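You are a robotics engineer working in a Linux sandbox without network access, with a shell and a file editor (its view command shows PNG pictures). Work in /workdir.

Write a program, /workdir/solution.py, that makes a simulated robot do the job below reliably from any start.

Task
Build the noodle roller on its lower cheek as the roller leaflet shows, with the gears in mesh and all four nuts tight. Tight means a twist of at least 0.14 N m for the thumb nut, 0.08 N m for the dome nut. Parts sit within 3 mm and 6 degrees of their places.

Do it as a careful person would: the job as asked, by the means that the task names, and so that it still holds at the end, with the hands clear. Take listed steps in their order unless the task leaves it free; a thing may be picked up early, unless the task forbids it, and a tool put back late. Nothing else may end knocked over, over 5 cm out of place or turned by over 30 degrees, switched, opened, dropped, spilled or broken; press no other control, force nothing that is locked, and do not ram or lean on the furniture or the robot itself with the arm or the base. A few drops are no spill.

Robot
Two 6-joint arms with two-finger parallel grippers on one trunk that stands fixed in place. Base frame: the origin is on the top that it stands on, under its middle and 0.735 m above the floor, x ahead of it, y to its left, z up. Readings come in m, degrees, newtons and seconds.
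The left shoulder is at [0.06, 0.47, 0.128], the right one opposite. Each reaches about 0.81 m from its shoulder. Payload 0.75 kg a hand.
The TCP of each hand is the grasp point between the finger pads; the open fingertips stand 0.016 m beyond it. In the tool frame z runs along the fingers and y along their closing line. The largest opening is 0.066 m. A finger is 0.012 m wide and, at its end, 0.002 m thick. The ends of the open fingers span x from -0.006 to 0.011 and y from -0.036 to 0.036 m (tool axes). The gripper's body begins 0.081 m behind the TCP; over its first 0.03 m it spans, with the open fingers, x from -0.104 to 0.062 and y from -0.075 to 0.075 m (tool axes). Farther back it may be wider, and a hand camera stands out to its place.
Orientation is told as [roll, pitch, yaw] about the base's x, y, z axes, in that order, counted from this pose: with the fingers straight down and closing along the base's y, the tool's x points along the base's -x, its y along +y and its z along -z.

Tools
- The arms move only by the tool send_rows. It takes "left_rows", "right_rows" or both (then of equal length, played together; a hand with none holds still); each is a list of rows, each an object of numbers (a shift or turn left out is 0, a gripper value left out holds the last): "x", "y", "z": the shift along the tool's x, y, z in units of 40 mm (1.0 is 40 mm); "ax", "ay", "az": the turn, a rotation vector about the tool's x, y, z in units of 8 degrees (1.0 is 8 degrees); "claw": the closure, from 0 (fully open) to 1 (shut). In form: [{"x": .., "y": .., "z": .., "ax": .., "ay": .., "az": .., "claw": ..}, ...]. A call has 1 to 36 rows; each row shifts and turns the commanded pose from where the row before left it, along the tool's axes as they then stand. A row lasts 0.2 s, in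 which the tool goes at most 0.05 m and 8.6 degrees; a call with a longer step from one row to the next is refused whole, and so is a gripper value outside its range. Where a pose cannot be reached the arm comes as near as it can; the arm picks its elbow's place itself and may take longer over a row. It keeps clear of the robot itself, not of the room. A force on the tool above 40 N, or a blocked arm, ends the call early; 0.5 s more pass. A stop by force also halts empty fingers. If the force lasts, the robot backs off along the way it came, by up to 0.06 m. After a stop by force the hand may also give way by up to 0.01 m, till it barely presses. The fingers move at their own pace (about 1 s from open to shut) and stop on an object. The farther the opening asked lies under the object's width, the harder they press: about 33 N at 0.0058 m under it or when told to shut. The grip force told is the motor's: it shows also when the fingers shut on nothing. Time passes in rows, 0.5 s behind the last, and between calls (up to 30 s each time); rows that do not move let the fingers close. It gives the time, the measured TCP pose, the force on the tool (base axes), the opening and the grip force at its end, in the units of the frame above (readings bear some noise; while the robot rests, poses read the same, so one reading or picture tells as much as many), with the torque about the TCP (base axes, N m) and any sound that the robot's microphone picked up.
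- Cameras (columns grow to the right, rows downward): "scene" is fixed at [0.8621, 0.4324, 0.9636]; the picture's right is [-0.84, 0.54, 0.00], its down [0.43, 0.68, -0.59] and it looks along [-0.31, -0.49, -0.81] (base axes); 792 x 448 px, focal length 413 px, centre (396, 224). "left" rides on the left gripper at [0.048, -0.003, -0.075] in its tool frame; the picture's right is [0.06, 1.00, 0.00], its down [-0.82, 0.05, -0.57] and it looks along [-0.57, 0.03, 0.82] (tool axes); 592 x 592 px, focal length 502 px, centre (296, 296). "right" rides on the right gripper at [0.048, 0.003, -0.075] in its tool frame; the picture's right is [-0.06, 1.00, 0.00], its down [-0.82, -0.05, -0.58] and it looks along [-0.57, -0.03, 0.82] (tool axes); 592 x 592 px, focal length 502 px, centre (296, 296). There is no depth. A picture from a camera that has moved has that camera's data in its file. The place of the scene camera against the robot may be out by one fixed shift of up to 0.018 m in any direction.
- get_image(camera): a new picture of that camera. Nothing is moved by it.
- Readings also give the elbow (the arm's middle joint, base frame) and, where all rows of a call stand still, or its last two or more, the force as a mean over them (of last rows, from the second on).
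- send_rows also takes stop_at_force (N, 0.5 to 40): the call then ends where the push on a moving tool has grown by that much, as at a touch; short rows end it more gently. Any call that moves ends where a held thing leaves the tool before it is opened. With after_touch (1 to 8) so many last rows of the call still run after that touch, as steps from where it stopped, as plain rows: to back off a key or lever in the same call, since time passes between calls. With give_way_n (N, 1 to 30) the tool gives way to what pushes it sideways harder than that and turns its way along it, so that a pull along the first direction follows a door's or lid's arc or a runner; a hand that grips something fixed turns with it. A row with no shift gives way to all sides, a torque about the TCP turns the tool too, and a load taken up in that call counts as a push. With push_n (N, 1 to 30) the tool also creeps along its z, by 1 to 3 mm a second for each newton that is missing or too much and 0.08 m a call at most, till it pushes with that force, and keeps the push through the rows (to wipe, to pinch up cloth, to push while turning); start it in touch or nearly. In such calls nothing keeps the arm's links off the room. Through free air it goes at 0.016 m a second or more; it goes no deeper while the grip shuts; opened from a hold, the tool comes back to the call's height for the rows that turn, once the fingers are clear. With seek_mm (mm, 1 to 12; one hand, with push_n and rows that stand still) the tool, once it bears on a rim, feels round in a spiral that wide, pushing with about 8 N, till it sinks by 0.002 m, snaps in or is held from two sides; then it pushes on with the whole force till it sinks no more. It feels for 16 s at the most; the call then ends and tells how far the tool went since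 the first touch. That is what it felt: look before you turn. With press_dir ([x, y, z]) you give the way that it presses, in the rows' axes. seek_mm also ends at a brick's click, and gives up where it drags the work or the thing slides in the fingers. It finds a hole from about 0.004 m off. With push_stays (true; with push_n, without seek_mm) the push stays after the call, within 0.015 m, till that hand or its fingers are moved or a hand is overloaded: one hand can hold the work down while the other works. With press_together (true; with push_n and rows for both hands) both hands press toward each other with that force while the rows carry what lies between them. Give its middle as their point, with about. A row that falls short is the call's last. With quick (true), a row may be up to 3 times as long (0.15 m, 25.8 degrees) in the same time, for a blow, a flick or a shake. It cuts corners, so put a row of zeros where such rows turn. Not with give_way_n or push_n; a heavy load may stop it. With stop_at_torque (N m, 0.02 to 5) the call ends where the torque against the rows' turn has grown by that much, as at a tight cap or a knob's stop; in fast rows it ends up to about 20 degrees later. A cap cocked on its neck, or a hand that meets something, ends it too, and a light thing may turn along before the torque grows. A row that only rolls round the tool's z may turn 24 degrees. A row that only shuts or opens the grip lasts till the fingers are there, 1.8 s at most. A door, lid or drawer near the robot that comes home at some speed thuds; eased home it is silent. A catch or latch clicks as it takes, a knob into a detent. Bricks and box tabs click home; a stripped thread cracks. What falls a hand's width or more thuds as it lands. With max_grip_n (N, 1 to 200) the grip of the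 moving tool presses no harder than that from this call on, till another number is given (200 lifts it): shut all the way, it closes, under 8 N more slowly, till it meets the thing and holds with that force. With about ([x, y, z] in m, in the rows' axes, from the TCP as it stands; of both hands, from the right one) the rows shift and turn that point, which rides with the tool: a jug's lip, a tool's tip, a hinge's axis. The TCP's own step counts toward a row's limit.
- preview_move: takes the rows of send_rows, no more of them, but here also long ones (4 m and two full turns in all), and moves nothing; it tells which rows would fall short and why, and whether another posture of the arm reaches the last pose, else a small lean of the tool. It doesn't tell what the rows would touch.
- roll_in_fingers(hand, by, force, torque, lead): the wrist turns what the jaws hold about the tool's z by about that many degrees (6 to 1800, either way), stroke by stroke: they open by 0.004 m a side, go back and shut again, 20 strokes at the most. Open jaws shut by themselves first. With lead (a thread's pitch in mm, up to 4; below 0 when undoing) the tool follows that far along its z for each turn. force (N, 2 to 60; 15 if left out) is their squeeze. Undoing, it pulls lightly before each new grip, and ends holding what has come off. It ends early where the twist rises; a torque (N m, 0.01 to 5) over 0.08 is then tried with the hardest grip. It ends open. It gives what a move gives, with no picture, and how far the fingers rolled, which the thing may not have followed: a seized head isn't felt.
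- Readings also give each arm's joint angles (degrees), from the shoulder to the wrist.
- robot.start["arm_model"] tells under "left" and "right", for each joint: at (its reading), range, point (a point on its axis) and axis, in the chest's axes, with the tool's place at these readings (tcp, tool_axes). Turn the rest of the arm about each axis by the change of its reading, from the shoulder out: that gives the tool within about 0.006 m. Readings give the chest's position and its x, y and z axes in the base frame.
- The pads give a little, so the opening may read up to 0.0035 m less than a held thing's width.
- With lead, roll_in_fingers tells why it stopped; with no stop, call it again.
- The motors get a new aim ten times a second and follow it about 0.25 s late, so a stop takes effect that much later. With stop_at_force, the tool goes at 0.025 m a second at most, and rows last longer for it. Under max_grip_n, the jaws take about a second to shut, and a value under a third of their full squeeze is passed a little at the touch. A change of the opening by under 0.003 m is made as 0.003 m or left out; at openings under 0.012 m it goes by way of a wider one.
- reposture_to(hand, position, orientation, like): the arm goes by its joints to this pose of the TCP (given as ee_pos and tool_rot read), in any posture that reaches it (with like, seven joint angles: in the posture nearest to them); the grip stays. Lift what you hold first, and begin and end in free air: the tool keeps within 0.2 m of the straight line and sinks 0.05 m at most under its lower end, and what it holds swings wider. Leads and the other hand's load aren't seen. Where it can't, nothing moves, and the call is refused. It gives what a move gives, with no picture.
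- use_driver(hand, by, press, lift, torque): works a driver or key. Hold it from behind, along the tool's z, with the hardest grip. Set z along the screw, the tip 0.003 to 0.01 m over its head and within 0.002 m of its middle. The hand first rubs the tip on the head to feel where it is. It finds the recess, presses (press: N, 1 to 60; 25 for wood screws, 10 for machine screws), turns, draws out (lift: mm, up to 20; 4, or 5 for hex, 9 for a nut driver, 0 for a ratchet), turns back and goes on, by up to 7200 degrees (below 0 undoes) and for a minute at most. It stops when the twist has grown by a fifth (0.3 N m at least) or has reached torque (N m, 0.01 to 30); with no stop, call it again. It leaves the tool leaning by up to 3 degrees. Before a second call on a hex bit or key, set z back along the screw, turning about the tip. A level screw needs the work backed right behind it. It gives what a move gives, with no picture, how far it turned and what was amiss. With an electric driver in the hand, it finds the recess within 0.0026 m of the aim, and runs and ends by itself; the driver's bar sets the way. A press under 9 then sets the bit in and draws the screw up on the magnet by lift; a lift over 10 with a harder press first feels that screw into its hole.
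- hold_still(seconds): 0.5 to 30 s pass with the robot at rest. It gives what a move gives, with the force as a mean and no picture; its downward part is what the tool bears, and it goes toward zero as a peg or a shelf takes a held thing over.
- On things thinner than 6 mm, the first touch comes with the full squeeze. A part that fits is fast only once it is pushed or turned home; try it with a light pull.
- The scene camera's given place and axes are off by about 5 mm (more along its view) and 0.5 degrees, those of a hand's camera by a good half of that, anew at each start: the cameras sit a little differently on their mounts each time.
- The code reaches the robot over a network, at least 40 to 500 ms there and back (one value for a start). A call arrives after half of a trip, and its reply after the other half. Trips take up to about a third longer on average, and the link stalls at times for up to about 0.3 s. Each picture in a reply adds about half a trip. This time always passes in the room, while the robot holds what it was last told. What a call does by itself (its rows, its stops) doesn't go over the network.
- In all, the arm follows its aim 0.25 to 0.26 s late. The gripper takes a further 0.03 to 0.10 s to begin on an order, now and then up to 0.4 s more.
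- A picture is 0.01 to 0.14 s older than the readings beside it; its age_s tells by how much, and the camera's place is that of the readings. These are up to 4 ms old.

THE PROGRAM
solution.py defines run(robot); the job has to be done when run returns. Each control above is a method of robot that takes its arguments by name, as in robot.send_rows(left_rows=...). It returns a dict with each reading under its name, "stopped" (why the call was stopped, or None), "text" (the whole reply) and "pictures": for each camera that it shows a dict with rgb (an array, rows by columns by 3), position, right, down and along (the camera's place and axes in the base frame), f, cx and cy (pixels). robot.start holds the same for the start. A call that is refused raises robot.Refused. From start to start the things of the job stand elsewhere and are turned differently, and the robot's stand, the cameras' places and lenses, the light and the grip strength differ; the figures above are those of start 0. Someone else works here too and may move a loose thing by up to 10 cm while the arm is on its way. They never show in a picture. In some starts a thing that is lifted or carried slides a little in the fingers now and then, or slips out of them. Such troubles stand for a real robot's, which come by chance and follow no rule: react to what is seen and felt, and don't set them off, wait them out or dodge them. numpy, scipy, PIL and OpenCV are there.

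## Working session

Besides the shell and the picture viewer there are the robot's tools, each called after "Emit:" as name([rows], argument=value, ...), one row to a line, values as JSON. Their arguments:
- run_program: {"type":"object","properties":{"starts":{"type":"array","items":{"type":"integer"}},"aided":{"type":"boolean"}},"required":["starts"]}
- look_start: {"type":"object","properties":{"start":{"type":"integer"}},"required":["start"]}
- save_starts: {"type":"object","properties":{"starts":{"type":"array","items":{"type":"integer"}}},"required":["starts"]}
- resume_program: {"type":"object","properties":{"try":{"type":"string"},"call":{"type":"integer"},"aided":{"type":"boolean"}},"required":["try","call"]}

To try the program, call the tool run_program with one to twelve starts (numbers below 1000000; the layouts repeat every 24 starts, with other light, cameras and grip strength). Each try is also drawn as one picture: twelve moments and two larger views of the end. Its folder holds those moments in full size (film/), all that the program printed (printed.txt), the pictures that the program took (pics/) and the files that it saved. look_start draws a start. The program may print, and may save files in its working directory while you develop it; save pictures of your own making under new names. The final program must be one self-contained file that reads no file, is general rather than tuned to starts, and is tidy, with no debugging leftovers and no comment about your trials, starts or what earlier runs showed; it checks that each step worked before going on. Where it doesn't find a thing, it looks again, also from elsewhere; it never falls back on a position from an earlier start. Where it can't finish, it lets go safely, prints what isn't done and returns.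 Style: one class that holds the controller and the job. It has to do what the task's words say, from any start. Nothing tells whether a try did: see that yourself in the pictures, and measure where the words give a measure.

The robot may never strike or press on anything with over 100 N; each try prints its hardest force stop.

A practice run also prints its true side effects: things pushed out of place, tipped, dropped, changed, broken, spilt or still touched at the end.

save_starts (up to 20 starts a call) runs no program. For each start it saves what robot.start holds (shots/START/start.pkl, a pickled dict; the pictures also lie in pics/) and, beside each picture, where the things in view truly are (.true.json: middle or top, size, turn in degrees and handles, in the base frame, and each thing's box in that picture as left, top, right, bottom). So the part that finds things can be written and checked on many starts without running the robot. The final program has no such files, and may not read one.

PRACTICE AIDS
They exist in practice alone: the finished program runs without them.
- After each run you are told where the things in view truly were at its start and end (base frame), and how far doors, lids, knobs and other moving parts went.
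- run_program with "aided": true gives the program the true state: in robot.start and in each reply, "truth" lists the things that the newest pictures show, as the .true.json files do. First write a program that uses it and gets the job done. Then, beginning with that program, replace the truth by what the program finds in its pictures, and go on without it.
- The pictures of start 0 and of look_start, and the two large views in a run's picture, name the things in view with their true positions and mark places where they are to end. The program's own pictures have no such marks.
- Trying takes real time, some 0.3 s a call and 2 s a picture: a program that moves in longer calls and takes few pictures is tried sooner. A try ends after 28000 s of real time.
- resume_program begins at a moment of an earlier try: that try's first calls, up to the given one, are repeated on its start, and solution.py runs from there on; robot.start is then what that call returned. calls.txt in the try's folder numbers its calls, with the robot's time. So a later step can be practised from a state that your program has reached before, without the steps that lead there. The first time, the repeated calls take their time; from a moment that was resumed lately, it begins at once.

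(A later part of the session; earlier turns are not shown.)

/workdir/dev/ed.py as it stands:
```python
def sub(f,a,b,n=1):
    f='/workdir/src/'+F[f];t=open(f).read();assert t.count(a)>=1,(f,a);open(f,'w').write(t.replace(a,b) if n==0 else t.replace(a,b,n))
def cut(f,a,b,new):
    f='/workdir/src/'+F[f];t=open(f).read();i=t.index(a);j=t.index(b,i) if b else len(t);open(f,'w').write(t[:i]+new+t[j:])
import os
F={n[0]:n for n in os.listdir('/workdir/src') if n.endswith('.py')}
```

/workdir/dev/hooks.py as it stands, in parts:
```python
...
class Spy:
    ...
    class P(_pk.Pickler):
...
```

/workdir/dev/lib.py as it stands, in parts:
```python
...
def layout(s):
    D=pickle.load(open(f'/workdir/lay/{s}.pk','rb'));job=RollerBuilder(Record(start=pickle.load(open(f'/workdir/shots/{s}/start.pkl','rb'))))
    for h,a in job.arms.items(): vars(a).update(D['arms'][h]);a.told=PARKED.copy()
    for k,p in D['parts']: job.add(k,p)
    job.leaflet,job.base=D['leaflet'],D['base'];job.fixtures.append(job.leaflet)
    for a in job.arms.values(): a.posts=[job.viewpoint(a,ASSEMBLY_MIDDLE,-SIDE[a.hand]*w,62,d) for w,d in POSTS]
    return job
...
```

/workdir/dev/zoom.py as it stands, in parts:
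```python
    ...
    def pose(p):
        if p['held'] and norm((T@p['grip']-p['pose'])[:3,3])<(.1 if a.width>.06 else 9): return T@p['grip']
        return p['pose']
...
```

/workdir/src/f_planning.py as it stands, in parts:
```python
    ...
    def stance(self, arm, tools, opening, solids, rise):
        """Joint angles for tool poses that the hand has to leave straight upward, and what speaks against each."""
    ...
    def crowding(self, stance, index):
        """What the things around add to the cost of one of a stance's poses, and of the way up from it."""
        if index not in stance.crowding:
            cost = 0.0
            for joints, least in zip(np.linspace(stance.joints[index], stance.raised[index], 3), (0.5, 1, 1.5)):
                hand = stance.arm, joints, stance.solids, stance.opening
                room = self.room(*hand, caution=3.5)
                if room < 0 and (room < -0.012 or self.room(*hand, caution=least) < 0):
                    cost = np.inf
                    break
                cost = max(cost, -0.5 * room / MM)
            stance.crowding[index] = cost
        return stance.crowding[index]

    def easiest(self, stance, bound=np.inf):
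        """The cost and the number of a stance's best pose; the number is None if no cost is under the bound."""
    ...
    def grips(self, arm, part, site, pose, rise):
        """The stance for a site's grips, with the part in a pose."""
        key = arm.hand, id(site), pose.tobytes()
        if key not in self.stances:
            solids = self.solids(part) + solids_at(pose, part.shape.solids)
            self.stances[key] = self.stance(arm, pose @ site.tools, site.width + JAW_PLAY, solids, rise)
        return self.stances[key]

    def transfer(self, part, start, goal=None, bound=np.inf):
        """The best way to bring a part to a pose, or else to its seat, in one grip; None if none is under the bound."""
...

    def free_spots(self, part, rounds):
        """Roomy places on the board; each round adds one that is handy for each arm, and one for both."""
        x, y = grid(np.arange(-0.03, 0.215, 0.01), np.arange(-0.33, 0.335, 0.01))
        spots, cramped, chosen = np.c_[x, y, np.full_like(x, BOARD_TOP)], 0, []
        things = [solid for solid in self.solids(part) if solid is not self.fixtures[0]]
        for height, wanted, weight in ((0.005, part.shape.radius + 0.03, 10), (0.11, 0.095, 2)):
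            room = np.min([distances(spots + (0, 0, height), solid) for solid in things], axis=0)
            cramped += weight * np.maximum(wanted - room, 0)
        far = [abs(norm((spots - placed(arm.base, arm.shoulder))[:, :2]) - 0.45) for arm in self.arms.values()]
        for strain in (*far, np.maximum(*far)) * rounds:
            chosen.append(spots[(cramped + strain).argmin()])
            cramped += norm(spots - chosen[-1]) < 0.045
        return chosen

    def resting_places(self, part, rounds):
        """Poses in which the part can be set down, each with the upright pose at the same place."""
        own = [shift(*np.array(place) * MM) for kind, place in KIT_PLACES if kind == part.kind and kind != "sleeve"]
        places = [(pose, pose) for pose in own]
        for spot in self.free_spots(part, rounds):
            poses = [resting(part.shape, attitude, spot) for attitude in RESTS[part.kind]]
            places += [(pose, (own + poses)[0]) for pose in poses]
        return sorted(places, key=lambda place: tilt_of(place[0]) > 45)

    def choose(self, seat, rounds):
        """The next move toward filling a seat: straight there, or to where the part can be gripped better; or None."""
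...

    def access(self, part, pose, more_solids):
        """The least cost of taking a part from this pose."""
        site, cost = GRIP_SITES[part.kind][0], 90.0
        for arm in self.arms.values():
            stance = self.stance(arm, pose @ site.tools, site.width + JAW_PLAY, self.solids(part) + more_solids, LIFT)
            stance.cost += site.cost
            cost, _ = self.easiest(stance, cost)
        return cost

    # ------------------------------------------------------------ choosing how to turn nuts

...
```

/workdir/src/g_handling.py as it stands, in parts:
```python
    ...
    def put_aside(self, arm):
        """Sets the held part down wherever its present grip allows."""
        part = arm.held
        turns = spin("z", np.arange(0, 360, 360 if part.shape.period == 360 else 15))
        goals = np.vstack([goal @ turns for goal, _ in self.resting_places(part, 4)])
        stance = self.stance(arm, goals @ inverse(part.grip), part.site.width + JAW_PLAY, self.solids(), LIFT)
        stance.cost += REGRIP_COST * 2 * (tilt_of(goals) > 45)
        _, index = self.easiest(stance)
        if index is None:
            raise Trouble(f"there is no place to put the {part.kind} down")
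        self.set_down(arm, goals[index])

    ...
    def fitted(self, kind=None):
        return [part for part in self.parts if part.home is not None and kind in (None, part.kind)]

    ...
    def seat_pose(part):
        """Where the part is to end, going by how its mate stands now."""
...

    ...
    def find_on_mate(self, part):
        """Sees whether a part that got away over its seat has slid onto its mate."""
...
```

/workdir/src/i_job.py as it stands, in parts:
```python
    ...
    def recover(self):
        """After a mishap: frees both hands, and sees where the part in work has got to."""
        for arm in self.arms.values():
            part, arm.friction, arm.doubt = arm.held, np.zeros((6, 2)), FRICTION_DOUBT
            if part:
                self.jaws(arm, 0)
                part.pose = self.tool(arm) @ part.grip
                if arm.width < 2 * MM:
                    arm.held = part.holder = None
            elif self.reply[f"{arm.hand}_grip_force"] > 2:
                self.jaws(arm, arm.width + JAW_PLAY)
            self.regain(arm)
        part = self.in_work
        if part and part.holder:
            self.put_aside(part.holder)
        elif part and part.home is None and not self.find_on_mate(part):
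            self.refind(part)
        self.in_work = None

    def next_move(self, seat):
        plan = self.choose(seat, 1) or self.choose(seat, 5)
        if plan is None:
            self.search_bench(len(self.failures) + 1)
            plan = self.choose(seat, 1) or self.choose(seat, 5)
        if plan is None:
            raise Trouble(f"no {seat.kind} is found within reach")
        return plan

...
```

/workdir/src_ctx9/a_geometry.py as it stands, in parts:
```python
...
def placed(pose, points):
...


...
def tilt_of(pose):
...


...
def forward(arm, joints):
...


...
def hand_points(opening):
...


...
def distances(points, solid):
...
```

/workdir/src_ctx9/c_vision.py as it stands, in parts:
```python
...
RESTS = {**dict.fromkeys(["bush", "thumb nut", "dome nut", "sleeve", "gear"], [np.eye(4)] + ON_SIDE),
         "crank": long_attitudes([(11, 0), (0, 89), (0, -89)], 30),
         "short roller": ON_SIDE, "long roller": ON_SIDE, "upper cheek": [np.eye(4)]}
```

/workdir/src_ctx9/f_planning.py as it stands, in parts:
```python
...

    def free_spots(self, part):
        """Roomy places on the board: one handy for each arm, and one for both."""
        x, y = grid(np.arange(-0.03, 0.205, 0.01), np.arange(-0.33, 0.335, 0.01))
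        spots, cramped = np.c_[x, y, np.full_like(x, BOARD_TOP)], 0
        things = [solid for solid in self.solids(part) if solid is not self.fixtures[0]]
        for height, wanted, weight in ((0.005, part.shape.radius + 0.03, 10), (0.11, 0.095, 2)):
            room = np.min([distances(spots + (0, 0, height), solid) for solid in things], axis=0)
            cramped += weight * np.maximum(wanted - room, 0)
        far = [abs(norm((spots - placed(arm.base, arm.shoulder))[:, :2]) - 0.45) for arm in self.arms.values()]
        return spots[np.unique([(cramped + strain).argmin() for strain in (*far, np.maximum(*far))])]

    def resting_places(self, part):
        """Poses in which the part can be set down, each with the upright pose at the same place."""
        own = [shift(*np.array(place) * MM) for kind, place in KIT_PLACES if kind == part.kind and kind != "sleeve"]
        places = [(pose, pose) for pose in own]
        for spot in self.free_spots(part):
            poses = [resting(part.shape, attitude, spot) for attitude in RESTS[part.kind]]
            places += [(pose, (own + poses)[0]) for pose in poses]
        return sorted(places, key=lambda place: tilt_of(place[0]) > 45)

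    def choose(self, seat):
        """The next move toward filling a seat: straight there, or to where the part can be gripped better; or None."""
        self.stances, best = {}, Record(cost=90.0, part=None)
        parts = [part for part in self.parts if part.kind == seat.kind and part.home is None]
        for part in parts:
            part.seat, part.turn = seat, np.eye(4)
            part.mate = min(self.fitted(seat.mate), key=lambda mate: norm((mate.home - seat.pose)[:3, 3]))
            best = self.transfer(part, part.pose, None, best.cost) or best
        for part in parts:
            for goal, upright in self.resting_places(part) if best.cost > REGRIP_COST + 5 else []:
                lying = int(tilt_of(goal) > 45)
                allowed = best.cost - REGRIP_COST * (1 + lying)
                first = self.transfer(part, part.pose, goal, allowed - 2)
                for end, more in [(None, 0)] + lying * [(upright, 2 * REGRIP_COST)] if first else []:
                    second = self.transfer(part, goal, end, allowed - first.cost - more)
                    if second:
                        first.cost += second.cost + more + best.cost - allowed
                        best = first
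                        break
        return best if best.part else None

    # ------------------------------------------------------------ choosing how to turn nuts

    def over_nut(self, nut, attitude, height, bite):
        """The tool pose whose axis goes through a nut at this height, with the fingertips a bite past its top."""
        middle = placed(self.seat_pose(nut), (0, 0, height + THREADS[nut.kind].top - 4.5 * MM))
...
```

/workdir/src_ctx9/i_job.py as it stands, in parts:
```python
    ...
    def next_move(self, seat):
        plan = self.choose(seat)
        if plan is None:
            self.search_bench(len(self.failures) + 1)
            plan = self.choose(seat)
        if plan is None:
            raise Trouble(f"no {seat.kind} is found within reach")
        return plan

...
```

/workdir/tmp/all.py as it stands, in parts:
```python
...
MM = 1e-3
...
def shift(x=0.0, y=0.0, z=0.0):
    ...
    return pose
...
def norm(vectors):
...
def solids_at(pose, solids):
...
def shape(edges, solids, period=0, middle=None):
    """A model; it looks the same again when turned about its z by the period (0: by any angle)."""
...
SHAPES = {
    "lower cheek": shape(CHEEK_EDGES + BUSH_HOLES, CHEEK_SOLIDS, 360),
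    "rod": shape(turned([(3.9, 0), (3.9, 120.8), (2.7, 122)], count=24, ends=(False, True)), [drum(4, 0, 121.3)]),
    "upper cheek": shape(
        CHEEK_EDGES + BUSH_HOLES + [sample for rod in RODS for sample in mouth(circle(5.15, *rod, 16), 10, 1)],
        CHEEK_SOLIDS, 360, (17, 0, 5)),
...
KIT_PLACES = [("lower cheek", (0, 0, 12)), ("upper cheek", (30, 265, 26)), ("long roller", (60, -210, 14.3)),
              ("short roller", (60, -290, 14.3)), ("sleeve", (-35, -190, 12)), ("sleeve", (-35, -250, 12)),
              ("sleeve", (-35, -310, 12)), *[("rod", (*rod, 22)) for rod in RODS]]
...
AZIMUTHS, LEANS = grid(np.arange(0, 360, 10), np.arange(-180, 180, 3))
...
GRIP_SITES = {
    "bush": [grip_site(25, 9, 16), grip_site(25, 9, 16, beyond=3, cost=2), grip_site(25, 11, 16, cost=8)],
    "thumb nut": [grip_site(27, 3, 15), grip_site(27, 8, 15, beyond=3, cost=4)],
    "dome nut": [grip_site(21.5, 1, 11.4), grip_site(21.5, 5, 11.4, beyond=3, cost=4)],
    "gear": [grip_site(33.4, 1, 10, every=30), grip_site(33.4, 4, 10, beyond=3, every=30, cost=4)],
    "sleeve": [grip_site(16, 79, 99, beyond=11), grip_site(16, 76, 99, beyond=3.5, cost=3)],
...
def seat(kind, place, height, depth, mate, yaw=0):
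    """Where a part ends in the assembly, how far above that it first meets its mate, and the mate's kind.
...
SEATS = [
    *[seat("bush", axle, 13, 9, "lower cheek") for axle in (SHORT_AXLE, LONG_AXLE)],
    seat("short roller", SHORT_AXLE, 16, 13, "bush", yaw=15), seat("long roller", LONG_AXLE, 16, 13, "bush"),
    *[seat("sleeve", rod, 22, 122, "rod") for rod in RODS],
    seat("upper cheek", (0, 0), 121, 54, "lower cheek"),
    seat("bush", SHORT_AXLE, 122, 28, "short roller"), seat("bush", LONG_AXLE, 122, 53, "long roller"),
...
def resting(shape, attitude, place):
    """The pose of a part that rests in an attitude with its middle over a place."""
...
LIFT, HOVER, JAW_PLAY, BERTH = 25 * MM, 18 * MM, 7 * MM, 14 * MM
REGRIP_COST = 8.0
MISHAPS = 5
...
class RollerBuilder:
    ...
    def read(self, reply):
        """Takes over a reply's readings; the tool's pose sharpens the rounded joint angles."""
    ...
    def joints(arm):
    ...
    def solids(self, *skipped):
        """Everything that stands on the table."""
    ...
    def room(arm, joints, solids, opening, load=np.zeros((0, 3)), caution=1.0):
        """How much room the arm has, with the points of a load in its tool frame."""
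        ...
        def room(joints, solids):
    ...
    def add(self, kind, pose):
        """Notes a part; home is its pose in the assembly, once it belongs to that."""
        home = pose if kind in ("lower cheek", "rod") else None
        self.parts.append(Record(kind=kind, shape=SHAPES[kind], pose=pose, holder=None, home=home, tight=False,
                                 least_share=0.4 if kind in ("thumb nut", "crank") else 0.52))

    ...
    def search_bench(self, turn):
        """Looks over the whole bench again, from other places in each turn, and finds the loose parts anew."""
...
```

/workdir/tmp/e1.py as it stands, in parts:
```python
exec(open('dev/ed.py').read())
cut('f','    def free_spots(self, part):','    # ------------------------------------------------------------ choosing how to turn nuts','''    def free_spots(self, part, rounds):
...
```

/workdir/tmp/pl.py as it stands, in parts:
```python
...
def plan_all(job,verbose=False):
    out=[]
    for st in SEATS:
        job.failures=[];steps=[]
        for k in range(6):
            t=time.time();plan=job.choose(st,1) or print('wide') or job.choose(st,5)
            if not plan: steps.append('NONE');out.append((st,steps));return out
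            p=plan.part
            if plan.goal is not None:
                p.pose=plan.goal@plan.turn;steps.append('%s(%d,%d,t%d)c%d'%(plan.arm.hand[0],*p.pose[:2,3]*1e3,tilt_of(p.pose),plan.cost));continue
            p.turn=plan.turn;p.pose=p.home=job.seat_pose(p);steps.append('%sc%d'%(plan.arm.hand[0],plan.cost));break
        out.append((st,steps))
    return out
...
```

```bash
cd /workdir && kill -- -10783; cat > tmp/pl4.py <<'E'
exec(open('/workdir/dev/lib.py').read())
job=layout(1);job.failures=[]
plan=job.choose(SEATS[0],1);p=plan.part;p.pose=p.home=job.seat_pose(p)
t0=job.transfer
def tr(part,start,goal=None,bound=np.inf):
    t=time.time();r=t0(part,start,goal,bound)
    f=lambda P:'seat' if P is None else '%s t%d'%((P[:2,3]*1e3).round(),tilt_of(P))
    print(f(start),f(goal),'b%.0f'%bound,r and '%s %.1f'%(r.arm.hand,r.cost),'%.1fs'%(time.time()-t),flush=True);return r
job.transfer=tr
print(RESTS['bush'].__len__())
print(job.choose(SEATS[1],5).cost)
E
OMP_NUM_THREADS=1 timeout 150 python3 tmp/pl4.py | head -90; grep -n "RESTS" -B1 -A6 src/c_vision.py | head -40; grep -n "def clearance" -B22 -A16 src/a_geometry.py
```

```text
13
[ 251. -323.] t73 seat b90 None 0.1s
[  41. -351.] t0 seat b90 None 6.1s
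[  30. -137.] t0 seat b90 None 0.1s
[ 251. -323.] t73 [-30. 290.] t0 b80 None 0.0s
[ 251. -323.] t73 [ -30. -130.] t0 b80 None 0.0s
[ 251. -323.] t73 [150.  30.] t0 b80 None 0.0s
[ 251. -323.] t73 [-30. 240.] t0 b80 None 0.0s
[ 251. -323.] t73 [ 160. -330.] t0 b80 None 0.0s
[ 251. -323.] t73 [100. -90.] t0 b80 None 0.0s
[ 251. -323.] t73 [-30. 190.] t0 b80 None 0.0s
[ 251. -323.] t73 [ 170. -280.] t0 b80 None 0.0s
[ 251. -323.] t73 [70. 90.] t0 b80 None 0.0s
[ 251. -323.] t73 [160. 220.] t0 b80 None 0.0s
[ 251. -323.] t73 [ 170. -230.] t0 b80 None 0.0s
[ 251. -323.] t73 [140. -60.] t0 b80 None 0.0s
[ 251. -323.] t73 [160. 170.] t0 b80 None 0.0s
[ 251. -323.] t73 [   0. -280.] t0 b80 None 0.0s
[ 251. -323.] t73 [200.  40.] t0 b80 None 0.0s
[ 251. -323.] t73 [-38. 290.] t90 b72 None 0.0s
[ 251. -323.] t73 [-37. 286.] t90 b72 None 0.0s
[ 251. -323.] t73 [-34. 283.] t90 b72 None 0.0s
[ 251. -323.] t73 [-30. 282.] t90 b72 None 0.0s
[ 251. -323.] t73 [-26. 283.] t90 b72 None 0.0s
[ 251. -323.] t73 [-23. 286.] t90 b72 None 0.0s
[ 251. -323.] t73 [-22. 290.] t90 b72 None 0.0s
[ 251. -323.] t73 [-23. 294.] t90 b72 None 0.0s
[ 251. -323.] t73 [-26. 297.] t90 b72 None 0.0s
[ 251. -323.] t73 [-30. 298.] t90 b72 None 0.0s
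[ 251. -323.] t73 [-34. 297.] t90 b72 None 0.0s
[ 251. -323.] t73 [-37. 294.] t90 b72 None 0.0s
[ 251. -323.] t73 [ -38. -130.] t90 b72 right 7.2 0.3s
[ -38. -130.] t90 seat b67 None 0.0s
[ -38. -130.] t90 [ -30. -130.] t0 b51 None 0.2s
[ 251. -323.] t73 [ -37. -134.] t90 b72 right 9.4 0.2s
[ -37. -134.] t90 seat b65 None 0.0s
[ -37. -134.] t90 [ -30. -130.] t0 b49 None 0.0s
[ 251. -323.] t73 [ -34. -137.] t90 b72 right 12.9 0.5s
[ -34. -137.] t90 seat b61 None 0.0s
[ -34. -137.] t90 [ -30. -130.] t0 b45 None 0.1s
[ 251. -323.] t73 [ -30. -138.] t90 b72 right 15.2 0.4s
[ -30. -138.] t90 seat b59 None 0.4s
[ -30. -138.] t90 [ -30. -130.] t0 b43 None 0.3s
[ 251. -323.] t73 [ -26. -137.] t90 b72 right 20.2 0.5s
[ -26. -137.] t90 seat b54 None 0.4s
[ -26. -137.] t90 [ -30. -130.] t0 b38 None 1.9s
[ 251. -323.] t73 [ -23. -134.] t90 b72 right 13.0 0.3s
[ -23. -134.] t90 seat b61 None 0.4s
[ -23. -134.] t90 [ -30. -130.] t0 b45 None 0.9s
[ 251. -323.] t73 [ -22. -130.] t90 b72 None 0.3s
[ 251. -323.] t73 [ -23. -126.] t90 b72 right 11.7 0.1s
[ -23. -126.] t90 seat b62 None 0.0s
[ -23. -126.] t90 [ -30. -130.] t0 b46 None 0.5s
[ 251. -323.] t73 [ -26. -123.] t90 b72 right 15.1 0.2s
[ -26. -123.] t90 seat b59 None 0.0s
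[ -26. -123.] t90 [ -30. -130.] t0 b43 None 0.2s
[ 251. -323.] t73 [ -30. -122.] t90 b72 right 8.9 0.1s
[ -30. -122.] t90 seat b65 None 0.0s
[ -30. -122.] t90 [ -30. -130.] t0 b49 None 0.5s
[ 251. -323.] t73 [ -34. -123.] t90 b72 right 12.9 0.3s
[ -34. -123.] t90 seat b61 None 0.0s
[ -34. -123.] t90 [ -30. -130.] t0 b45 None 0.6s
[ 251. -323.] t73 [ -37. -126.] t90 b72 right 9.7 0.4s
[ -37. -126.] t90 seat b64 None 0.0s
[ -37. -126.] t90 [ -30. -130.] t0 b48 None 0.3s
[ 251. -323.] t73 [142.  30.] t90 b72 None 0.0s
[ 251. -323.] t73 [143.  26.] t90 b72 None 0.0s
[ 251. -323.] t73 [146.  23.] t90 b72 None 0.0s
[ 251. -323.] t73 [150.  22.] t90 b72 None 0.0s
[ 251. -323.] t73 [154.  23.] t90 b72 None 0.0s
[ 251. -323.] t73 [157.  26.] t90 b72 None 0.0s
[ 251. -323.] t73 [158.  30.] t90 b72 None 0.0s
[ 251. -323.] t73 [157.  34.] t90 b72 None 0.0s
[ 251. -323.] t73 [154.  37.] t90 b72 None 0.0s
[ 251. -323.] t73 [150.  38.] t90 b72 None 0.0s
[ 251. -323.] t73 [146.  37.] t90 b72 None 0.0s
[ 251. -323.] t73 [143.  34.] t90 b72 None 0.0s
[ 251. -323.] t73 [-38. 240.] t90 b72 None 0.0s
[ 251. -323.] t73 [-37. 236.] t90 b72 None 0.0s
[ 251. -323.] t73 [-34. 233.] t90 b72 None 0.0s
[ 251. -323.] t73 [-30. 232.] t90 b72 None 0.0s
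[ 251. -323.] t73 [-26. 233.] t90 b72 None 0.0s
[ 251. -323.] t73 [-23. 236.] t90 b72 None 0.0s
[ 251. -323.] t73 [-22. 240.] t90 b72 None 0.0s
[ 251. -323.] t73 [-23. 244.] t90 b72 None 0.0s
[ 251. -323.] t73 [-26. 247.] t90 b72 None 0.0s
[ 251. -323.] t73 [-30. 248.] t90 b72 None 0.0s
[ 251. -323.] t73 [-34. 247.] t90 b72 None 0.0s
[ 251. -323.] t73 [-37. 244.] t90 b72 None 0.0s
[ 251. -323.] t73 [ 152. -330.] t90 b72 right 4.2 0.0s
563-ON_SIDE = long_attitudes([(90, 0)], 30)
564:RESTS = {**dict.fromkeys(["bush", "thumb nut", "dome nut", "sleeve", "gear"], [np.eye(4)] + ON_SIDE),
565-         "crank": long_attitudes([(11, 0), (0, 89), (0, -89)], 30),
566-         "short roller": ON_SIDE, "long roller": ON_SIDE, "upper cheek": [np.eye(4)]}
210-    return Record(pose=shift(*(low + high) / 2), half=(high - low) / 2, round=False)
211-
212-
213-def drum(radius, bottom, top, x=0, y=0):
214-    """An upright cylinder given in mm."""
215-    return Record(pose=shift(x * MM, y * MM, (bottom + top) * MM / 2),
216-                  half=np.array([radius, radius, (top - bottom) / 2]) * MM, round=True)
217-
218-
219-def solids_at(pose, solids):
220-    return [Record(pose=pose @ solid.pose, half=solid.half, round=solid.round) for solid in solids]
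221-
222-
223-def distances(points, solid):
224-    local = np.abs((points - solid.pose[:3, 3]) @ solid.pose[:3, :3])
225-    if solid.round:
226-        beyond = np.stack([np.hypot(local[..., 0], local[..., 1]), local[..., 2]], -1) - solid.half[1:]
227-    else:
228-        beyond = local - solid.half
229-    return norm(np.maximum(beyond, 0)) + np.minimum(beyond.max(-1), 0)
230-
231-
232:def clearance(points, margins, solids, enough=0.015):
233-    """The least room that balls round the points have to the table and the solids.
234-
235-    The balls count as larger against thin solids, which might otherwise pass between them.
236-    """
237-    room = min(enough, (points[:, 2] - margins).min())
238-    if not solids:
239-        return room
240-    poses = np.array([solid.pose for solid in solids])
241-    extent = (np.abs(poses[:, :3, :3]) @ np.array([solid.half for solid in solids])[..., None])[..., 0]
242-    extent += enough + np.max(margins)
243-    near = ((poses[:, :3, 3] + extent > points.min(0)) & (poses[:, :3, 3] - extent < points.max(0))).all(1)
244-    for index in np.flatnonzero(near):
245-        swelling = 2 * np.minimum(margins, 2 * MM) * (solids[index].half[:2].max() < 6.5 * MM)
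246-        room = min(room, (distances(points, solids[index]) - margins - swelling).min())
247-    return room
248-Traceback (most recent call last):
  File "/workdir/tmp/pl4.py", line 11, in <module>
    print(job.choose(SEATS[1],5).cost)
          ~~~~~~~~~~^^^^^^^^^^^^
  File "/workdir/tmp/all.py", line 1693, in choose
    second = self.transfer(part, goal, end, allowed - first.cost - more)
  File "/workdir/tmp/pl4.py", line 8, in tr
    print(f(start),f(goal),'b%.0f'%bound,r and '%s %.1f'%(r.arm.hand,r.cost),'%.1fs'%(time.time()-t),flush=True);return r
    ~~~~~^^^^^^^^^^^^^^^^^^^^^^^^^^^^^^^^^^^^^^^^^^^^^^^^^^^^^^^^^^^^^^^^^^^^^^^^^^^^^^^^^^^^^^^^^^^^^^^^^^^^^^^
BrokenPipeError: [Errno 32] Broken pipe
Exception ignored on flushing sys.stdout:
BrokenPipeError: [Errno 32] Broken pipe
```

```bash
cd /workdir && cat > tmp/pl5.py <<'E'
exec(open('/workdir/dev/lib.py').read())
for s in map(int,sys.argv[1:]):
  job=layout(s);job.failures=[];job.stances={}
  B=[p for p in job.parts if p.kind=='bush'];p=B[0];out=[]
  def feas(pose):
    job.stances={};r=[]
    for a in job.arms.values():
        n=[];
        for site in GRIP_SITES['bush']:
            g=job.grips(a,p,site,pose,27*MM-pose[2,3]+.013);ok=[k for k in np.flatnonzero(np.isfinite(g.cost)) if job.crowding(g,k)<np.inf]
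            n.append('%d/%.0f'%(len(ok),min([g.cost[k]+g.crowding[k] for k in ok],default=99)))
        r.append(a.hand[0]+' '+' '.join(n))
    return '  '.join(r)
  print(s,'first short',feas(SEATS[0].pose),'| first long',feas(SEATS[1].pose))
  B[1].pose=B[1].home=SEATS[0].pose
  print(s,'   second long',feas(SEATS[1].pose),'| +5',feas(shift(z=.0055)@SEATS[1].pose),flush=True)
E
(OMP_NUM_THREADS=1 python3 tmp/pl5.py 1 2 12 8 > tmp/o1.txt &  OMP_NUM_THREADS=1 python3 tmp/pl5.py 22 6 0 21 >tmp/o2.txt; wait); cat tmp/o1.txt tmp/o2.txt
```

```text
1 first short l 0/99 0/99 0/99  r 3/4 3/4 3/4 | first long l 2/8 2/8 2/7  r 5/6 7/6 5/5
1    second long l 2/8 2/8 2/7  r 0/99 0/99 0/99 | +5 l 3/6 3/6 3/5  r 7/5 7/5 7/5
2 first short l 0/99 0/99 0/99  r 1/9 0/99 1/8 | first long l 3/8 2/8 4/7  r 0/99 0/99 0/99
2    second long l 3/8 2/8 4/7  r 0/99 0/99 0/99 | +5 l 4/7 3/6 5/6  r 0/99 1/12 0/99
12 first short l 30/2 31/2 31/2  r 1/9 0/99 1/8 | first long l 31/2 35/2 33/2  r 0/99 0/99 0/99
12    second long l 3/8 6/4 7/3  r 0/99 0/99 0/99 | +5 l 16/2 17/2 37/2  r 0/99 0/99 0/99
8 first short l 0/99 2/6 0/99  r 24/2 27/2 24/2 | first long l 4/6 5/6 6/5  r 26/2 27/2 30/2
8    second long l 3/8 3/7 4/7  r 0/99 0/99 2/8 | +5 l 5/5 8/5 11/5  r 16/2 16/2 31/2
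22 first short l 23/2 27/2 25/2  r 19/2 21/2 20/2 | first long l 21/1 23/2 23/1  r 25/2 28/2 27/2
22    second long l 6/5 6/5 10/4  r 1/10 1/9 3/8 | +5 l 16/3 18/4 30/1  r 19/2 18/2 31/2
6 first short l 32/2 36/2 34/2  r 18/2 20/2 18/2 | first long l 22/2 25/2 22/2  r 24/2 26/2 25/2
6    second long l 1/8 2/7 2/5  r 3/5 3/5 4/4 | +5 l 11/2 12/2 28/2  r 15/2 16/3 29/2
0 first short l 0/99 0/99 0/99  r 1/8 0/99 1/8 | first long l 1/8 1/8 1/8  r 0/99 0/99 0/99
0    second long l 1/8 1/8 1/8  r 0/99 0/99 0/99 | +5 l 2/7 2/6 2/7  r 1/7 0/99 1/7
21 first short l 0/99 0/99 0/99  r 35/2 36/2 36/2 | first long l 3/8 3/7 4/7  r 43/2 47/2 45/2
21    second long l 3/8 3/7 4/7  r 4/5 4/5 8/4 | +5 l 4/5 4/5 5/5  r 33/2 32/2 52/2
```

```bash
cd /workdir && cat > tmp/pl6.py <<'E'
exec(open('/workdir/dev/lib.py').read())
for s in map(int,sys.argv[2:]):
  job=layout(s);job.failures=[];job.stances={}
  p=[p for p in job.parts if p.kind=='bush'][0];st=SEATS[int(sys.argv[1])]
  print(s,[(a.hand,(placed(a.base,a.shoulder)*1e3).round(),a.offsets.round(1)) for a in job.arms.values()],job.leaflet.pose[:3,3]*1e3)
  for a in job.arms.values():
    g=job.grips(a,p,GRIP_SITES['bush'][0],st.pose,27*MM);R=[]
    for k in np.flatnonzero(np.isfinite(g.cost)):
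        r=min((job.room(a,J,g.solids,g.opening,caution=c),c) for J,c in((g.joints[k],.5),(g.raised[k],1.5)));R.append((r[0],k,r[1]))
    R.sort(reverse=True);print(a.hand,len(R))
    for r,k,c in R[:9]:
        J=g.joints[k] if c<1 else g.raised[k]
        so=min(g.solids,key=lambda so:job.room(a,J,[so],g.opening,caution=c))
        T=a.base@forward(a,J);P=hand_points(g.opening);d=distances(placed(T,P),so)
        print('  ',AZIMUTHS[k],LEANS[k],c,'%.1f'%(r*1e3),J.round(),(so.pose[:3,3]*1e3).round(),'hand pt',(P[d.argmin()]*1e3).round(),'%.1f'%(d.min()*1e3))
E
OMP_NUM_THREADS=1 python3 tmp/pl6.py 0 0 2; grep -n "JOINT_LOW\b.*=\|^PARKED\|^SAG" src/a_geometry.py
```

```text
0 [('left', array([-439.,  515.,  128.]), array([ 1.8,  0.6, -0.7, -4.5, -1.5,  0.7])), ('right', array([-414., -420.,  127.]), array([-0.1,  0.3, -0.6, -1.2, -1.7, -0.5]))] [-203.42   -1.34  131.88]
left 172
   320 51 1.5 -5.8 [  56.   43.   70.  -33.   20. -140.] [ 0. 64. 83.] hand pt [ 19. -57. -76.] 4.2
   330 42 0.5 -7.2 [  58.   50.   57.  -28.   37. -137.] [-203.   -1.  132.] hand pt [-109.   27. -108.] -0.2
   140 -51 1.5 -8.0 [ 56.  44.  68. -31.  21.  38.] [ 0. 64. 83.] hand pt [-16.  57. -76.] 2.0
   150 -45 0.5 -8.2 [ 58.  50.  58. -33.  34.  47.] [-203.   -1.  132.] hand pt [ 64. -11. -86.] 51.1
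   290 30 1.5 -8.5 [ 49.  58.  31.  13.  63. 154.] [ 0. 64. 83.] hand pt [ -16.  -31. -101.] 1.5
   150 -42 1.5 -8.8 [ 57.  49.  53. -25.  42.  39.] [ 0. 64. 83.] hand pt [-16.  66. -76.] 1.2
   270 45 1.5 -9.0 [ 43.  56.  42.  40.  56. 116.] [ 0. 64. 83.] hand pt [   2.   -4. -101.] 1.0
   320 48 1.5 -9.0 [  56.   44.   67.  -25.   24. -148.] [ 0. 64. 83.] hand pt [ 19. -57. -76.] 1.0
   90 -48 1.5 -9.1 [ 43.  56.  44.  44.  54. -67.] [ 0. 64. 83.] hand pt [  -7.    4. -101.] 0.9
right 726
   270 -57 1.5 0.1 [  27.   35.   88.   72.   50. -108.] [  0. -64.  83.] hand pt [-16.  -4. -76.] 10.1
   180 -27 0.5 -1.4 [ 49.  39.  71. -26.  55.  64.] [-203.   -1.  132.] hand pt [ 64. -11. -86.] 67.4
   190 -36 1.5 -1.7 [ 50.  32.  82. -35.  44.  63.] [  0. -64.  83.] hand pt [-15. -38. -32.] 6.6
   0 27 0.5 -2.0 [  50.   39.   73.  -26.   55. -115.] [-203.   -1.  132.] hand pt [-109.   27. -108.] 15.7
   0 24 1.5 -2.0 [  49.   38.   68.  -21.   61. -121.] [  0. -64.  83.] hand pt [ 26.  39. -42.] 6.5
   10 27 1.5 -2.3 [  49.   34.   75.  -22.   52. -128.] [  0. -64.  83.] hand pt [ 30.  39. -53.] 6.2
   190 -27 1.5 -2.3 [ 48.  35.  73. -22.  53.  51.] [  0. -64.  83.] hand pt [-23. -39. -53.] 6.2
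   180 -24 0.5 -2.4 [ 49.  40.  68. -22.  58.  60.] [-203.   -1.  132.] hand pt [ 64. -11. -86.] 72.6
   190 -33 1.5 -2.6 [ 50.  33.  79. -30.  47.  58.] [  0. -64.  83.] hand pt [-19. -39. -42.] 5.8
2 [('left', array([-407.,  512.,  127.]), array([ 1.5,  0.3, -0.4, -4.9,  1.4, -4.1])), ('right', array([-443., -425.,  126.]), array([-1.1,  0.1, -0.7,  3.1,  1.7, -2.1]))] [-206.03  -78.66  131.88]
left 228
   150 -45 1.5 -4.9 [ 56.  43.  66. -36.  35.  51.] [ 0. 64. 83.] hand pt [-16.  66. -76.] 5.1
   160 -36 1.5 -5.1 [ 57.  51.  47. -27.  56.  49.] [ 0. 64. 83.] hand pt [-16.  75. -76.] 4.9
   340 33 1.5 -6.2 [  57.   51.   45.  -24.   59. -133.] [ 0. 64. 83.] hand pt [ 19. -75. -76.] 3.8
   330 42 1.5 -6.6 [  56.   43.   64.  -31.   38. -133.] [-206.  -79.  132.] hand pt [-109.   27. -108.] -0.6
   290 24 0.5 -6.6 [ 48.  56.  38.   9.  63. 157.] [ 0. 64. 83.] hand pt [ -26.  -30. -101.] -0.6
   340 36 0.5 -6.7 [  57.   51.   53.  -29.   51. -127.] [-206.  -79.  132.] hand pt [-105.   27. -100.] -1.1
   270 30 1.5 -7.2 [ 44.  57.  34.  22.  68. 131.] [ 0. 64. 83.] hand pt [ -26.   -6. -101.] 2.8
   330 45 1.5 -7.5 [  56.   43.   68.  -37.   34. -127.] [-206.  -79.  132.] hand pt [-109.   16. -108.] -1.5
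   130 -24 0.5 -8.0 [51. 57. 37. -1. 63.  3.] [ 0. 64. 83.] hand pt [  19.   49. -101.] -2.0
right 497
   270 -57 1.5 0.1 [  30.   40.   79.   69.   53. -103.] [  0. -64.  83.] hand pt [-16.  -4. -76.] 10.1
   190 -39 0.5 -1.0 [ 53.  37.  79. -40.  40.  67.] [-206.  -79.  132.] hand pt [ 64.  11. -86.] 45.1
   190 -36 1.5 -1.7 [ 52.  36.  74. -32.  45.  58.] [  0. -64.  83.] hand pt [-15. -38. -32.] 6.6
   190 -27 1.5 -2.3 [ 50.  40.  64. -20.  56.  47.] [  0. -64.  83.] hand pt [-23. -39. -53.] 6.2
   10 27 1.5 -2.3 [  51.   39.   67.  -20.   55. -132.] [  0. -64.  83.] hand pt [ 30.  39. -53.] 6.2
   190 -33 1.5 -2.6 [ 52.  37.  71. -28.  49.  54.] [  0. -64.  83.] hand pt [-19. -39. -42.] 5.8
   10 33 0.5 -2.7 [  52.   38.   75.  -30.   44. -122.] [-206.  -79.  132.] hand pt [-109.  -27. -108.] -0.7
   10 24 1.5 -2.7 [  50.   40.   63.  -17.   59. -135.] [  0. -64.  83.] hand pt [ 17.  39. -42.] 5.7
   190 -30 1.5 -2.8 [ 51.  38.  68. -23.  52.  50.] [  0. -64.  83.] hand pt [-23. -39. -53.] 5.7
108:JOINT_LOW = np.array([-110, -70, 27, -125, 16, -171])
118:SAG = np.array([0, 0.25, 0, 0, 0, 0])
119:PARKED = np.array([-15.0, -25, 95, 0, 70, 0])
```

```bash
cd /workdir && cat > tmp/e2.py <<'E'
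exec(open('dev/ed.py').read())
cut('f','            for joints, least in zip(np.linspace','            stance.crowding[index] = cost','''            for joints, wanted in zip(np.linspace(stance.joints[index], stance.raised[index], 3), (0.5, 1, 1.5)):
                hand = stance.arm, joints, stance.solids, stance.opening
                room = self.room(*hand, caution=3.5)
                tight = room < 0 and (room < -0.015 or self.room(*hand, caution=wanted) < 0)
                if tight and (room < -0.015 or self.room(*hand, caution=wanted / 2) < 0):
                    cost = np.inf
                    break
                cost = max(cost, 25 * tight - 0.5 * room / MM)
''')
cut('f','    def free_spots(self, part, rounds):','        x, y = grid','''    def free_spots(self, part):
        """Roomy places on the board, the best first; by turns they are handy for one arm, the other, and both."""
''')
sub('f',"np.maximum(*far)) * rounds:","np.maximum(*far)) * 5:")
cut('f','    def resting_places','    def access(','''    def resting_places(self, part):
        """Poses in which the part can be set down, each with the upright pose at the same place and its cost."""
        own = [shift(*np.array(place) * MM) for kind, place in KIT_PLACES if kind == part.kind and kind != "sleeve"]
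        places = [Record(pose=pose, upright=None, cost=REGRIP_COST) for pose in own]
        for rank, spot in enumerate(self.free_spots(part)):
            poses = [resting(part.shape, attitude, spot) for attitude in RESTS[part.kind]]
            for pose in poses:
                if tilt_of(pose) < 45:
                    places.append(Record(pose=pose, upright=None, cost=REGRIP_COST + 7 * (rank > 2)))
                elif rank <= 2:
                    places.append(Record(pose=pose, upright=(own + poses)[0], cost=2 * REGRIP_COST))
        return sorted(places, key=lambda place: place.cost)

    def choose(self, seat):
        """The next move toward filling a seat: straight there, or to where the part can be gripped better; or None."""
        self.stances, best = {}, Record(cost=HOPELESS, part=None)
        parts = [part for part in self.parts if part.kind == seat.kind and part.home is None]
        for part in parts:
            part.seat, part.turn = seat, np.eye(4)
            part.mate = min(self.fitted(seat.mate), key=lambda mate: norm((mate.home - seat.pose)[:3, 3]))
            best = self.transfer(part, part.pose, None, best.cost) or best
        for part in parts:
            for place in self.resting_places(part) if best.cost > REGRIP_COST + 5 else []:
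                first = self.transfer(part, part.pose, place.pose, best.cost - place.cost - 2)
                sequels = [(None, 0)] + (place.upright is not None) * [(place.upright, 2 * REGRIP_COST)]
                for end, more in sequels if first else []:
                    so_far = first.cost + place.cost + more
                    second = self.transfer(part, place.pose, end, best.cost - so_far)
                    if second:
                        best, first.cost = first, so_far + second.cost
                        break
        return best if best.part else None

''')
sub('f','GRIP_SITES[part.kind][0], 90.0','GRIP_SITES[part.kind][0], HOPELESS')
sub('d','REGRIP_COST = 8.0','REGRIP_COST, HOPELESS = 8.0, 120.0')
sub('g','[goal @ turns for goal, _ in self.resting_places(part, 4)]','[place.pose @ turns for place in self.resting_places(part)]')
sub('i','''        plan = self.choose(seat, 1) or self.choose(seat, 5)
        if plan is None:
            self.search_bench(len(self.failures) + 1)
            plan = self.choose(seat, 1) or self.choose(seat, 5)''','''        plan = self.choose(seat)
        if plan is None:
            self.search_bench(len(self.failures) + 1)
            plan = self.choose(seat)''')
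E
python3 tmp/e2.py; sed -i "s/plan=job.choose(st,1) or .*/plan=job.choose(st)/" tmp/pl.py
cat > tmp/ac.py <<'E'
exec(open('/workdir/dev/lib.py').read())
FIN=[solid for seat in SEATS[:-2] for solid in solids_at(seat.pose, SHAPES[seat.kind].solids)]
for s in range(24):
    job=layout(s);job.failures=[];t=time.time();o=[]
    for p in job.parts:
        if p.home is None and p.kind in ('bush','thumb nut','gear','crank','dome nut'):
            a,b=job.access(p,p.pose,[]),job.access(p,p.pose,FIN)
            if b>a+.5 or a>20: o.append('%s %s t%d %.0f %.0f'%(p.kind,(p.pose[:2,3]*1e3).round(),tilt_of(p.pose),a,b))
    print(s,'%.0fs'%(time.time()-t),o,flush=True)
E
(OMP_NUM_THREADS=1 timeout 400 python3 tmp/pl.py 1 0 2 > tmp/o1.txt 2>&1 & OMP_NUM_THREADS=1 timeout 400 python3 tmp/ac.py > tmp/o2.txt 2>&1; wait); cut -c1-700 tmp/o1.txt; cut -c1-300 tmp/o2.txt
```

```text
1 {} 82s bu rc7 | bu rc36 | sh rc5 | lo rc8 | sl rc9 | sl rc13 | sl rc4 | up lc13 | bu rc3 | bu r(6,-284,t90)c25 rc3 | th lc6 | th lc4 | th l(-30,297,t90)c28 lc7 | ge lc5 | ge rc17 | cr lc17 | do rc4
0 {} 60s bu rc18 | bu lc13 | sh rc5 | lo rc7 | sl rc6 | sl rc8 | sl rc3 | up lc15 | bu rc2 | bu r(6,-223,t90)c25 rc3 | th lc8 | th lc3 | th lc14 | ge lc6 | ge lc10 | cr l(-9,242,t10)c29 lc10 | do lc4
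2 {} 40s bu rc12 | bu lc12 | sh rc5 | lo rc8 | sl rc9 | sl rc18 | sl rc4 | up lc13 | bu rc2 | bu rc5 | th lc5 | th lc2 | th l(-26,316,t90)c28 lc8 | ge rc3 | ge lc4 | cr lc11 | do lc4
0 2s ['bush [168. -89.] t0 2 4']
1 7s ['gear [190. -22.] t0 36 120', 'dome nut [-58. -67.] t0 1 1']
2 6s ['gear [ 129. -126.] t0 34 34', 'bush [  31. -112.] t0 1 2']
3 25s ['gear [167. -72.] t0 2 5', 'dome nut [117.  26.] t0 5 6', 'bush [194. -12.] t0 2 33', 'bush [  -4. -136.] t0 1 2']
4 11s []
5 4s ['crank [145. -17.] t11 2 10']
6 21s ['gear [191. -15.] t0 6 10', 'thumb nut [-53.  -7.] t0 1 3', 'crank [ 57. 120.] t11 1 2']
7 4s ['gear [180. -23.] t0 4 7']
8 14s ['gear [162. -88.] t0 2 32', 'gear [205. -19.] t0 120 120', 'crank [109. 112.] t11 2 3']
9 3s ['thumb nut [212.   7.] t0 3 5']
10 16s ['thumb nut [ -32. -123.] t0 1 1', 'thumb nut [-61.   6.] t0 1 1']
11 2s []
12 9s ['gear [176. -79.] t0 7 120', 'thumb nut [-57.  63.] t0 1 1', 'bush [126.  31.] t0 3 4']
13 16s ['thumb nut [172. -24.] t0 2 5', 'bush [184.  28.] t0 2 5']
14 16s ['gear [-61.  79.] t0 1 2', 'dome nut [-74.  35.] t0 1 1', 'bush [-57. -28.] t0 1 1', 'crank [147. -19.] t11 2 4']
15 3s ['bush [169.  37.] t0 3 3']
16 1s ['bush [239. -33.] t0 37 37', 'bush [179.  34.] t0 2 3']
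17 13s []
18 7s ['gear [213.  15.] t0 3 4', 'thumb nut [228.  83.] t0 9 34', 'bush [119.  -5.] t0 2 7']
19 11s ['thumb nut [203.  22.] t0 3 6']
20 16s ['gear [-62.  30.] t0 1 8', 'bush [126. -15.] t0 3 7']
21 19s ['dome nut [-69.  30.] t0 1 2', 'crank [115. -18.] t12 3 37']
22 18s ['gear [134. -81.] t0 2 4', 'dome nut [  69. -167.] t0 5 7']
23 6s ['gear [252. -41.] t39 120 120', 'thumb nut [142.  -6.] t0 5 9', 'crank [262.  77.] t0 120 120']
```

```bash
cd /workdir && cat > tmp/e3.py <<'E'
exec(open('dev/ed.py').read())
cut('f','    def access(','    # ------------------------------------------------------------ choosing how to turn nuts','''    def later_cost(self, part, pose):
        """What it will cost to take a part from this pose once the assembly has grown up to its step."""
        step = max(k for k, seat in enumerate(SEATS) if seat.kind == part.kind)
        grown = [solid for seat in SEATS[:step] for solid in solids_at(seat.pose, SHAPES[seat.kind].solids)]
        cost = HOPELESS
        for site, arm in product(GRIP_SITES[part.kind], self.arms.values()):
            stance = self.stance(arm, pose @ site.tools, site.width + JAW_PLAY, self.solids(part) + grown, LIFT)
            stance.cost += site.cost
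            cost, _ = self.easiest(stance, cost)
            if cost < REGRIP_COST:
                break
        return cost

    def rescue(self):
        """A move that takes a part from where the growing assembly would bar the way to it; or None."""
        self.stances = {}
        for part in self.parts:
            cost = self.later_cost(part, part.pose) if part.home is None and part.shape.radius < 0.06 else 0
            for place in self.resting_places(part) if cost > TIGHT_COST else []:
                plan = self.transfer(part, part.pose, place.pose, cost - place.cost)
                if plan and self.later_cost(part, place.pose) < REGRIP_COST:
                    return plan
        return None

''')
sub('f','25 * tight','TIGHT_COST * tight')
sub('d','REGRIP_COST, HOPELESS = 8.0, 120.0','REGRIP_COST, TIGHT_COST, HOPELESS = 8.0, 25.0, 120.0')
sub('d','holder=None, home=home, tight=False,\n                                 least_share','holder=None, seat=None, home=home,\n                                 tight=False, least_share')
sub('i','''    def next_move(self, seat):
        plan = self.choose(seat)''','''    def next_move(self, seat):
        plan = seat.kind == "short roller" and self.rescue() or self.choose(seat)''')
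sub('i','and not self.find_on_mate(part):','and not (part.seat and self.find_on_mate(part)):')
E
python3 tmp/e3.py; sed -i "s/plan=job.choose(st)/plan=st.kind=='short roller' and job.rescue() or job.choose(st)/; s/steps.append('%s(%d,%d,t%d)c%d'%(plan.arm.hand\[0\]/steps.append('%s(%d,%d,t%d)c%d'%((p.kind+':')*(p.kind!=st.kind)+plan.arm.hand[0]/" tmp/pl.py
python3 -c "
exec(open('dev/lib.py').read())
print({k:round(s.radius,4) for k,s in SHAPES.items()})"
(OMP_NUM_THREADS=1 timeout 560 python3 tmp/pl.py 1 8 12 16 > tmp/o1.txt 2>&1 & OMP_NUM_THREADS=1 timeout 560 python3 tmp/pl.py 23 3 18 21 > tmp/o2.txt 2>&1; wait); cut -c1-700 tmp/o1.txt tmp/o2.txt
```

```text
{'lower cheek': np.float64(0.0936), 'rod': np.float64(0.0607), 'upper cheek': np.float64(0.0877), 'bush': np.float64(0.0148), 'thumb nut': np.float64(0.0154), 'dome nut': np.float64(0.0141), 'gear': np.float64(0.0174), 'crank': np.float64(0.0536), 'sleeve': np.float64(0.0501), 'short roller': np.float64(0.0672), 'long roller': np.float64(0.0796)}
1 {} 81s bu rc7 | bu rc36 | sh gear:r(160,-330,t0)c40 rc5 | lo rc8 | sl rc9 | sl rc13 | sl rc4 | up lc13 | bu rc3 | bu r(6,-284,t90)c25 rc3 | th lc6 | th lc4 | th l(-30,297,t90)c28 lc7 | ge rc3 | ge lc4 | cr lc17 | do rc4
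8 {} 46s bu rc3 | bu rc17 | sh gear:r(160,-330,t0)c5 rc5 | lo rc7 | sl rc8 | sl rc9 | sl rc4 | up lc11 | bu rc3 | bu rc6 | th lc3 | th lc1 | th lc6 | ge rc3 | ge rc43 | cr l(-29,280,t10)c21 lc6 | do lc3
12 {} 73s bu lc5 | bu r(-30,-129,t0)c24 lc14 | sh gear:r(160,-330,t0)c10 rc5 | lo rc7 | sl rc7 | sl rc11 | sl rc3 | up lc12 | bu rc3 | bu rc4 | th lc5 | th lc2 | th lc7 | ge rc2 | ge lc4 | cr lc6 | do l(-15,248,t90)c24 lc3
16 {} 31s bu lc4 | bu r(160,-330,t0)c18 rc6 | sh rc5 | lo rc8 | sl rc7 | sl r(160,-9,t0)c26 lc5 | sl rc4 | up lc11 | bu rc3 | bu rc15 | th lc3 | th lc1 | th lc3 | ge lc3 | ge lc3 | cr lc9 | do lc2
23 {} 49s bu rc4 | bu rc6 | sh rc5 | lo rc6 | sl rc4 | sl rc9 | sl rc3 | up lc11 | bu rc2 | bu lc3 | th lc4 | th lc2 | th rc5 | ge lc22 | ge r(132,-334,t90)c30 rc11 | cr lc9 | do lc7
3 {} 85s bu rc3 | bu rc11 | sh rc4 | lo rc6 | sl rc4 | sl rc5 | sl rc3 | up lc12 | bu rc1 | bu rc5 | th rc3 | th lc2 | th lc6 | ge rc4 | ge lc4 | cr l(-39,280,t89)c53 l(-12,270,t10)c27 lc8 | do lc8
18 {} 59s bu rc2 | bu lc12 | sh rc4 | lo rc6 | sl rc4 | sl rc5 | sl rc2 | up lc12 | bu rc2 | bu rc3 | th lc5 | th lc3 | th rc15 | ge rc2 | ge rc5 | cr l(20,287,t10)c27 lc8 | do lc3
21 {} 70s bu rc3 | bu rc6 | sh rc5 | lo rc6 | sl rc5 | sl rc7 | sl rc3 | up lc11 | bu rc2 | bu lc4 | th lc4 | th lc2 | th lc5 | ge rc4 | ge lc3 | cr r(159,-347,t10)c29 rc11 | do lc6
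```

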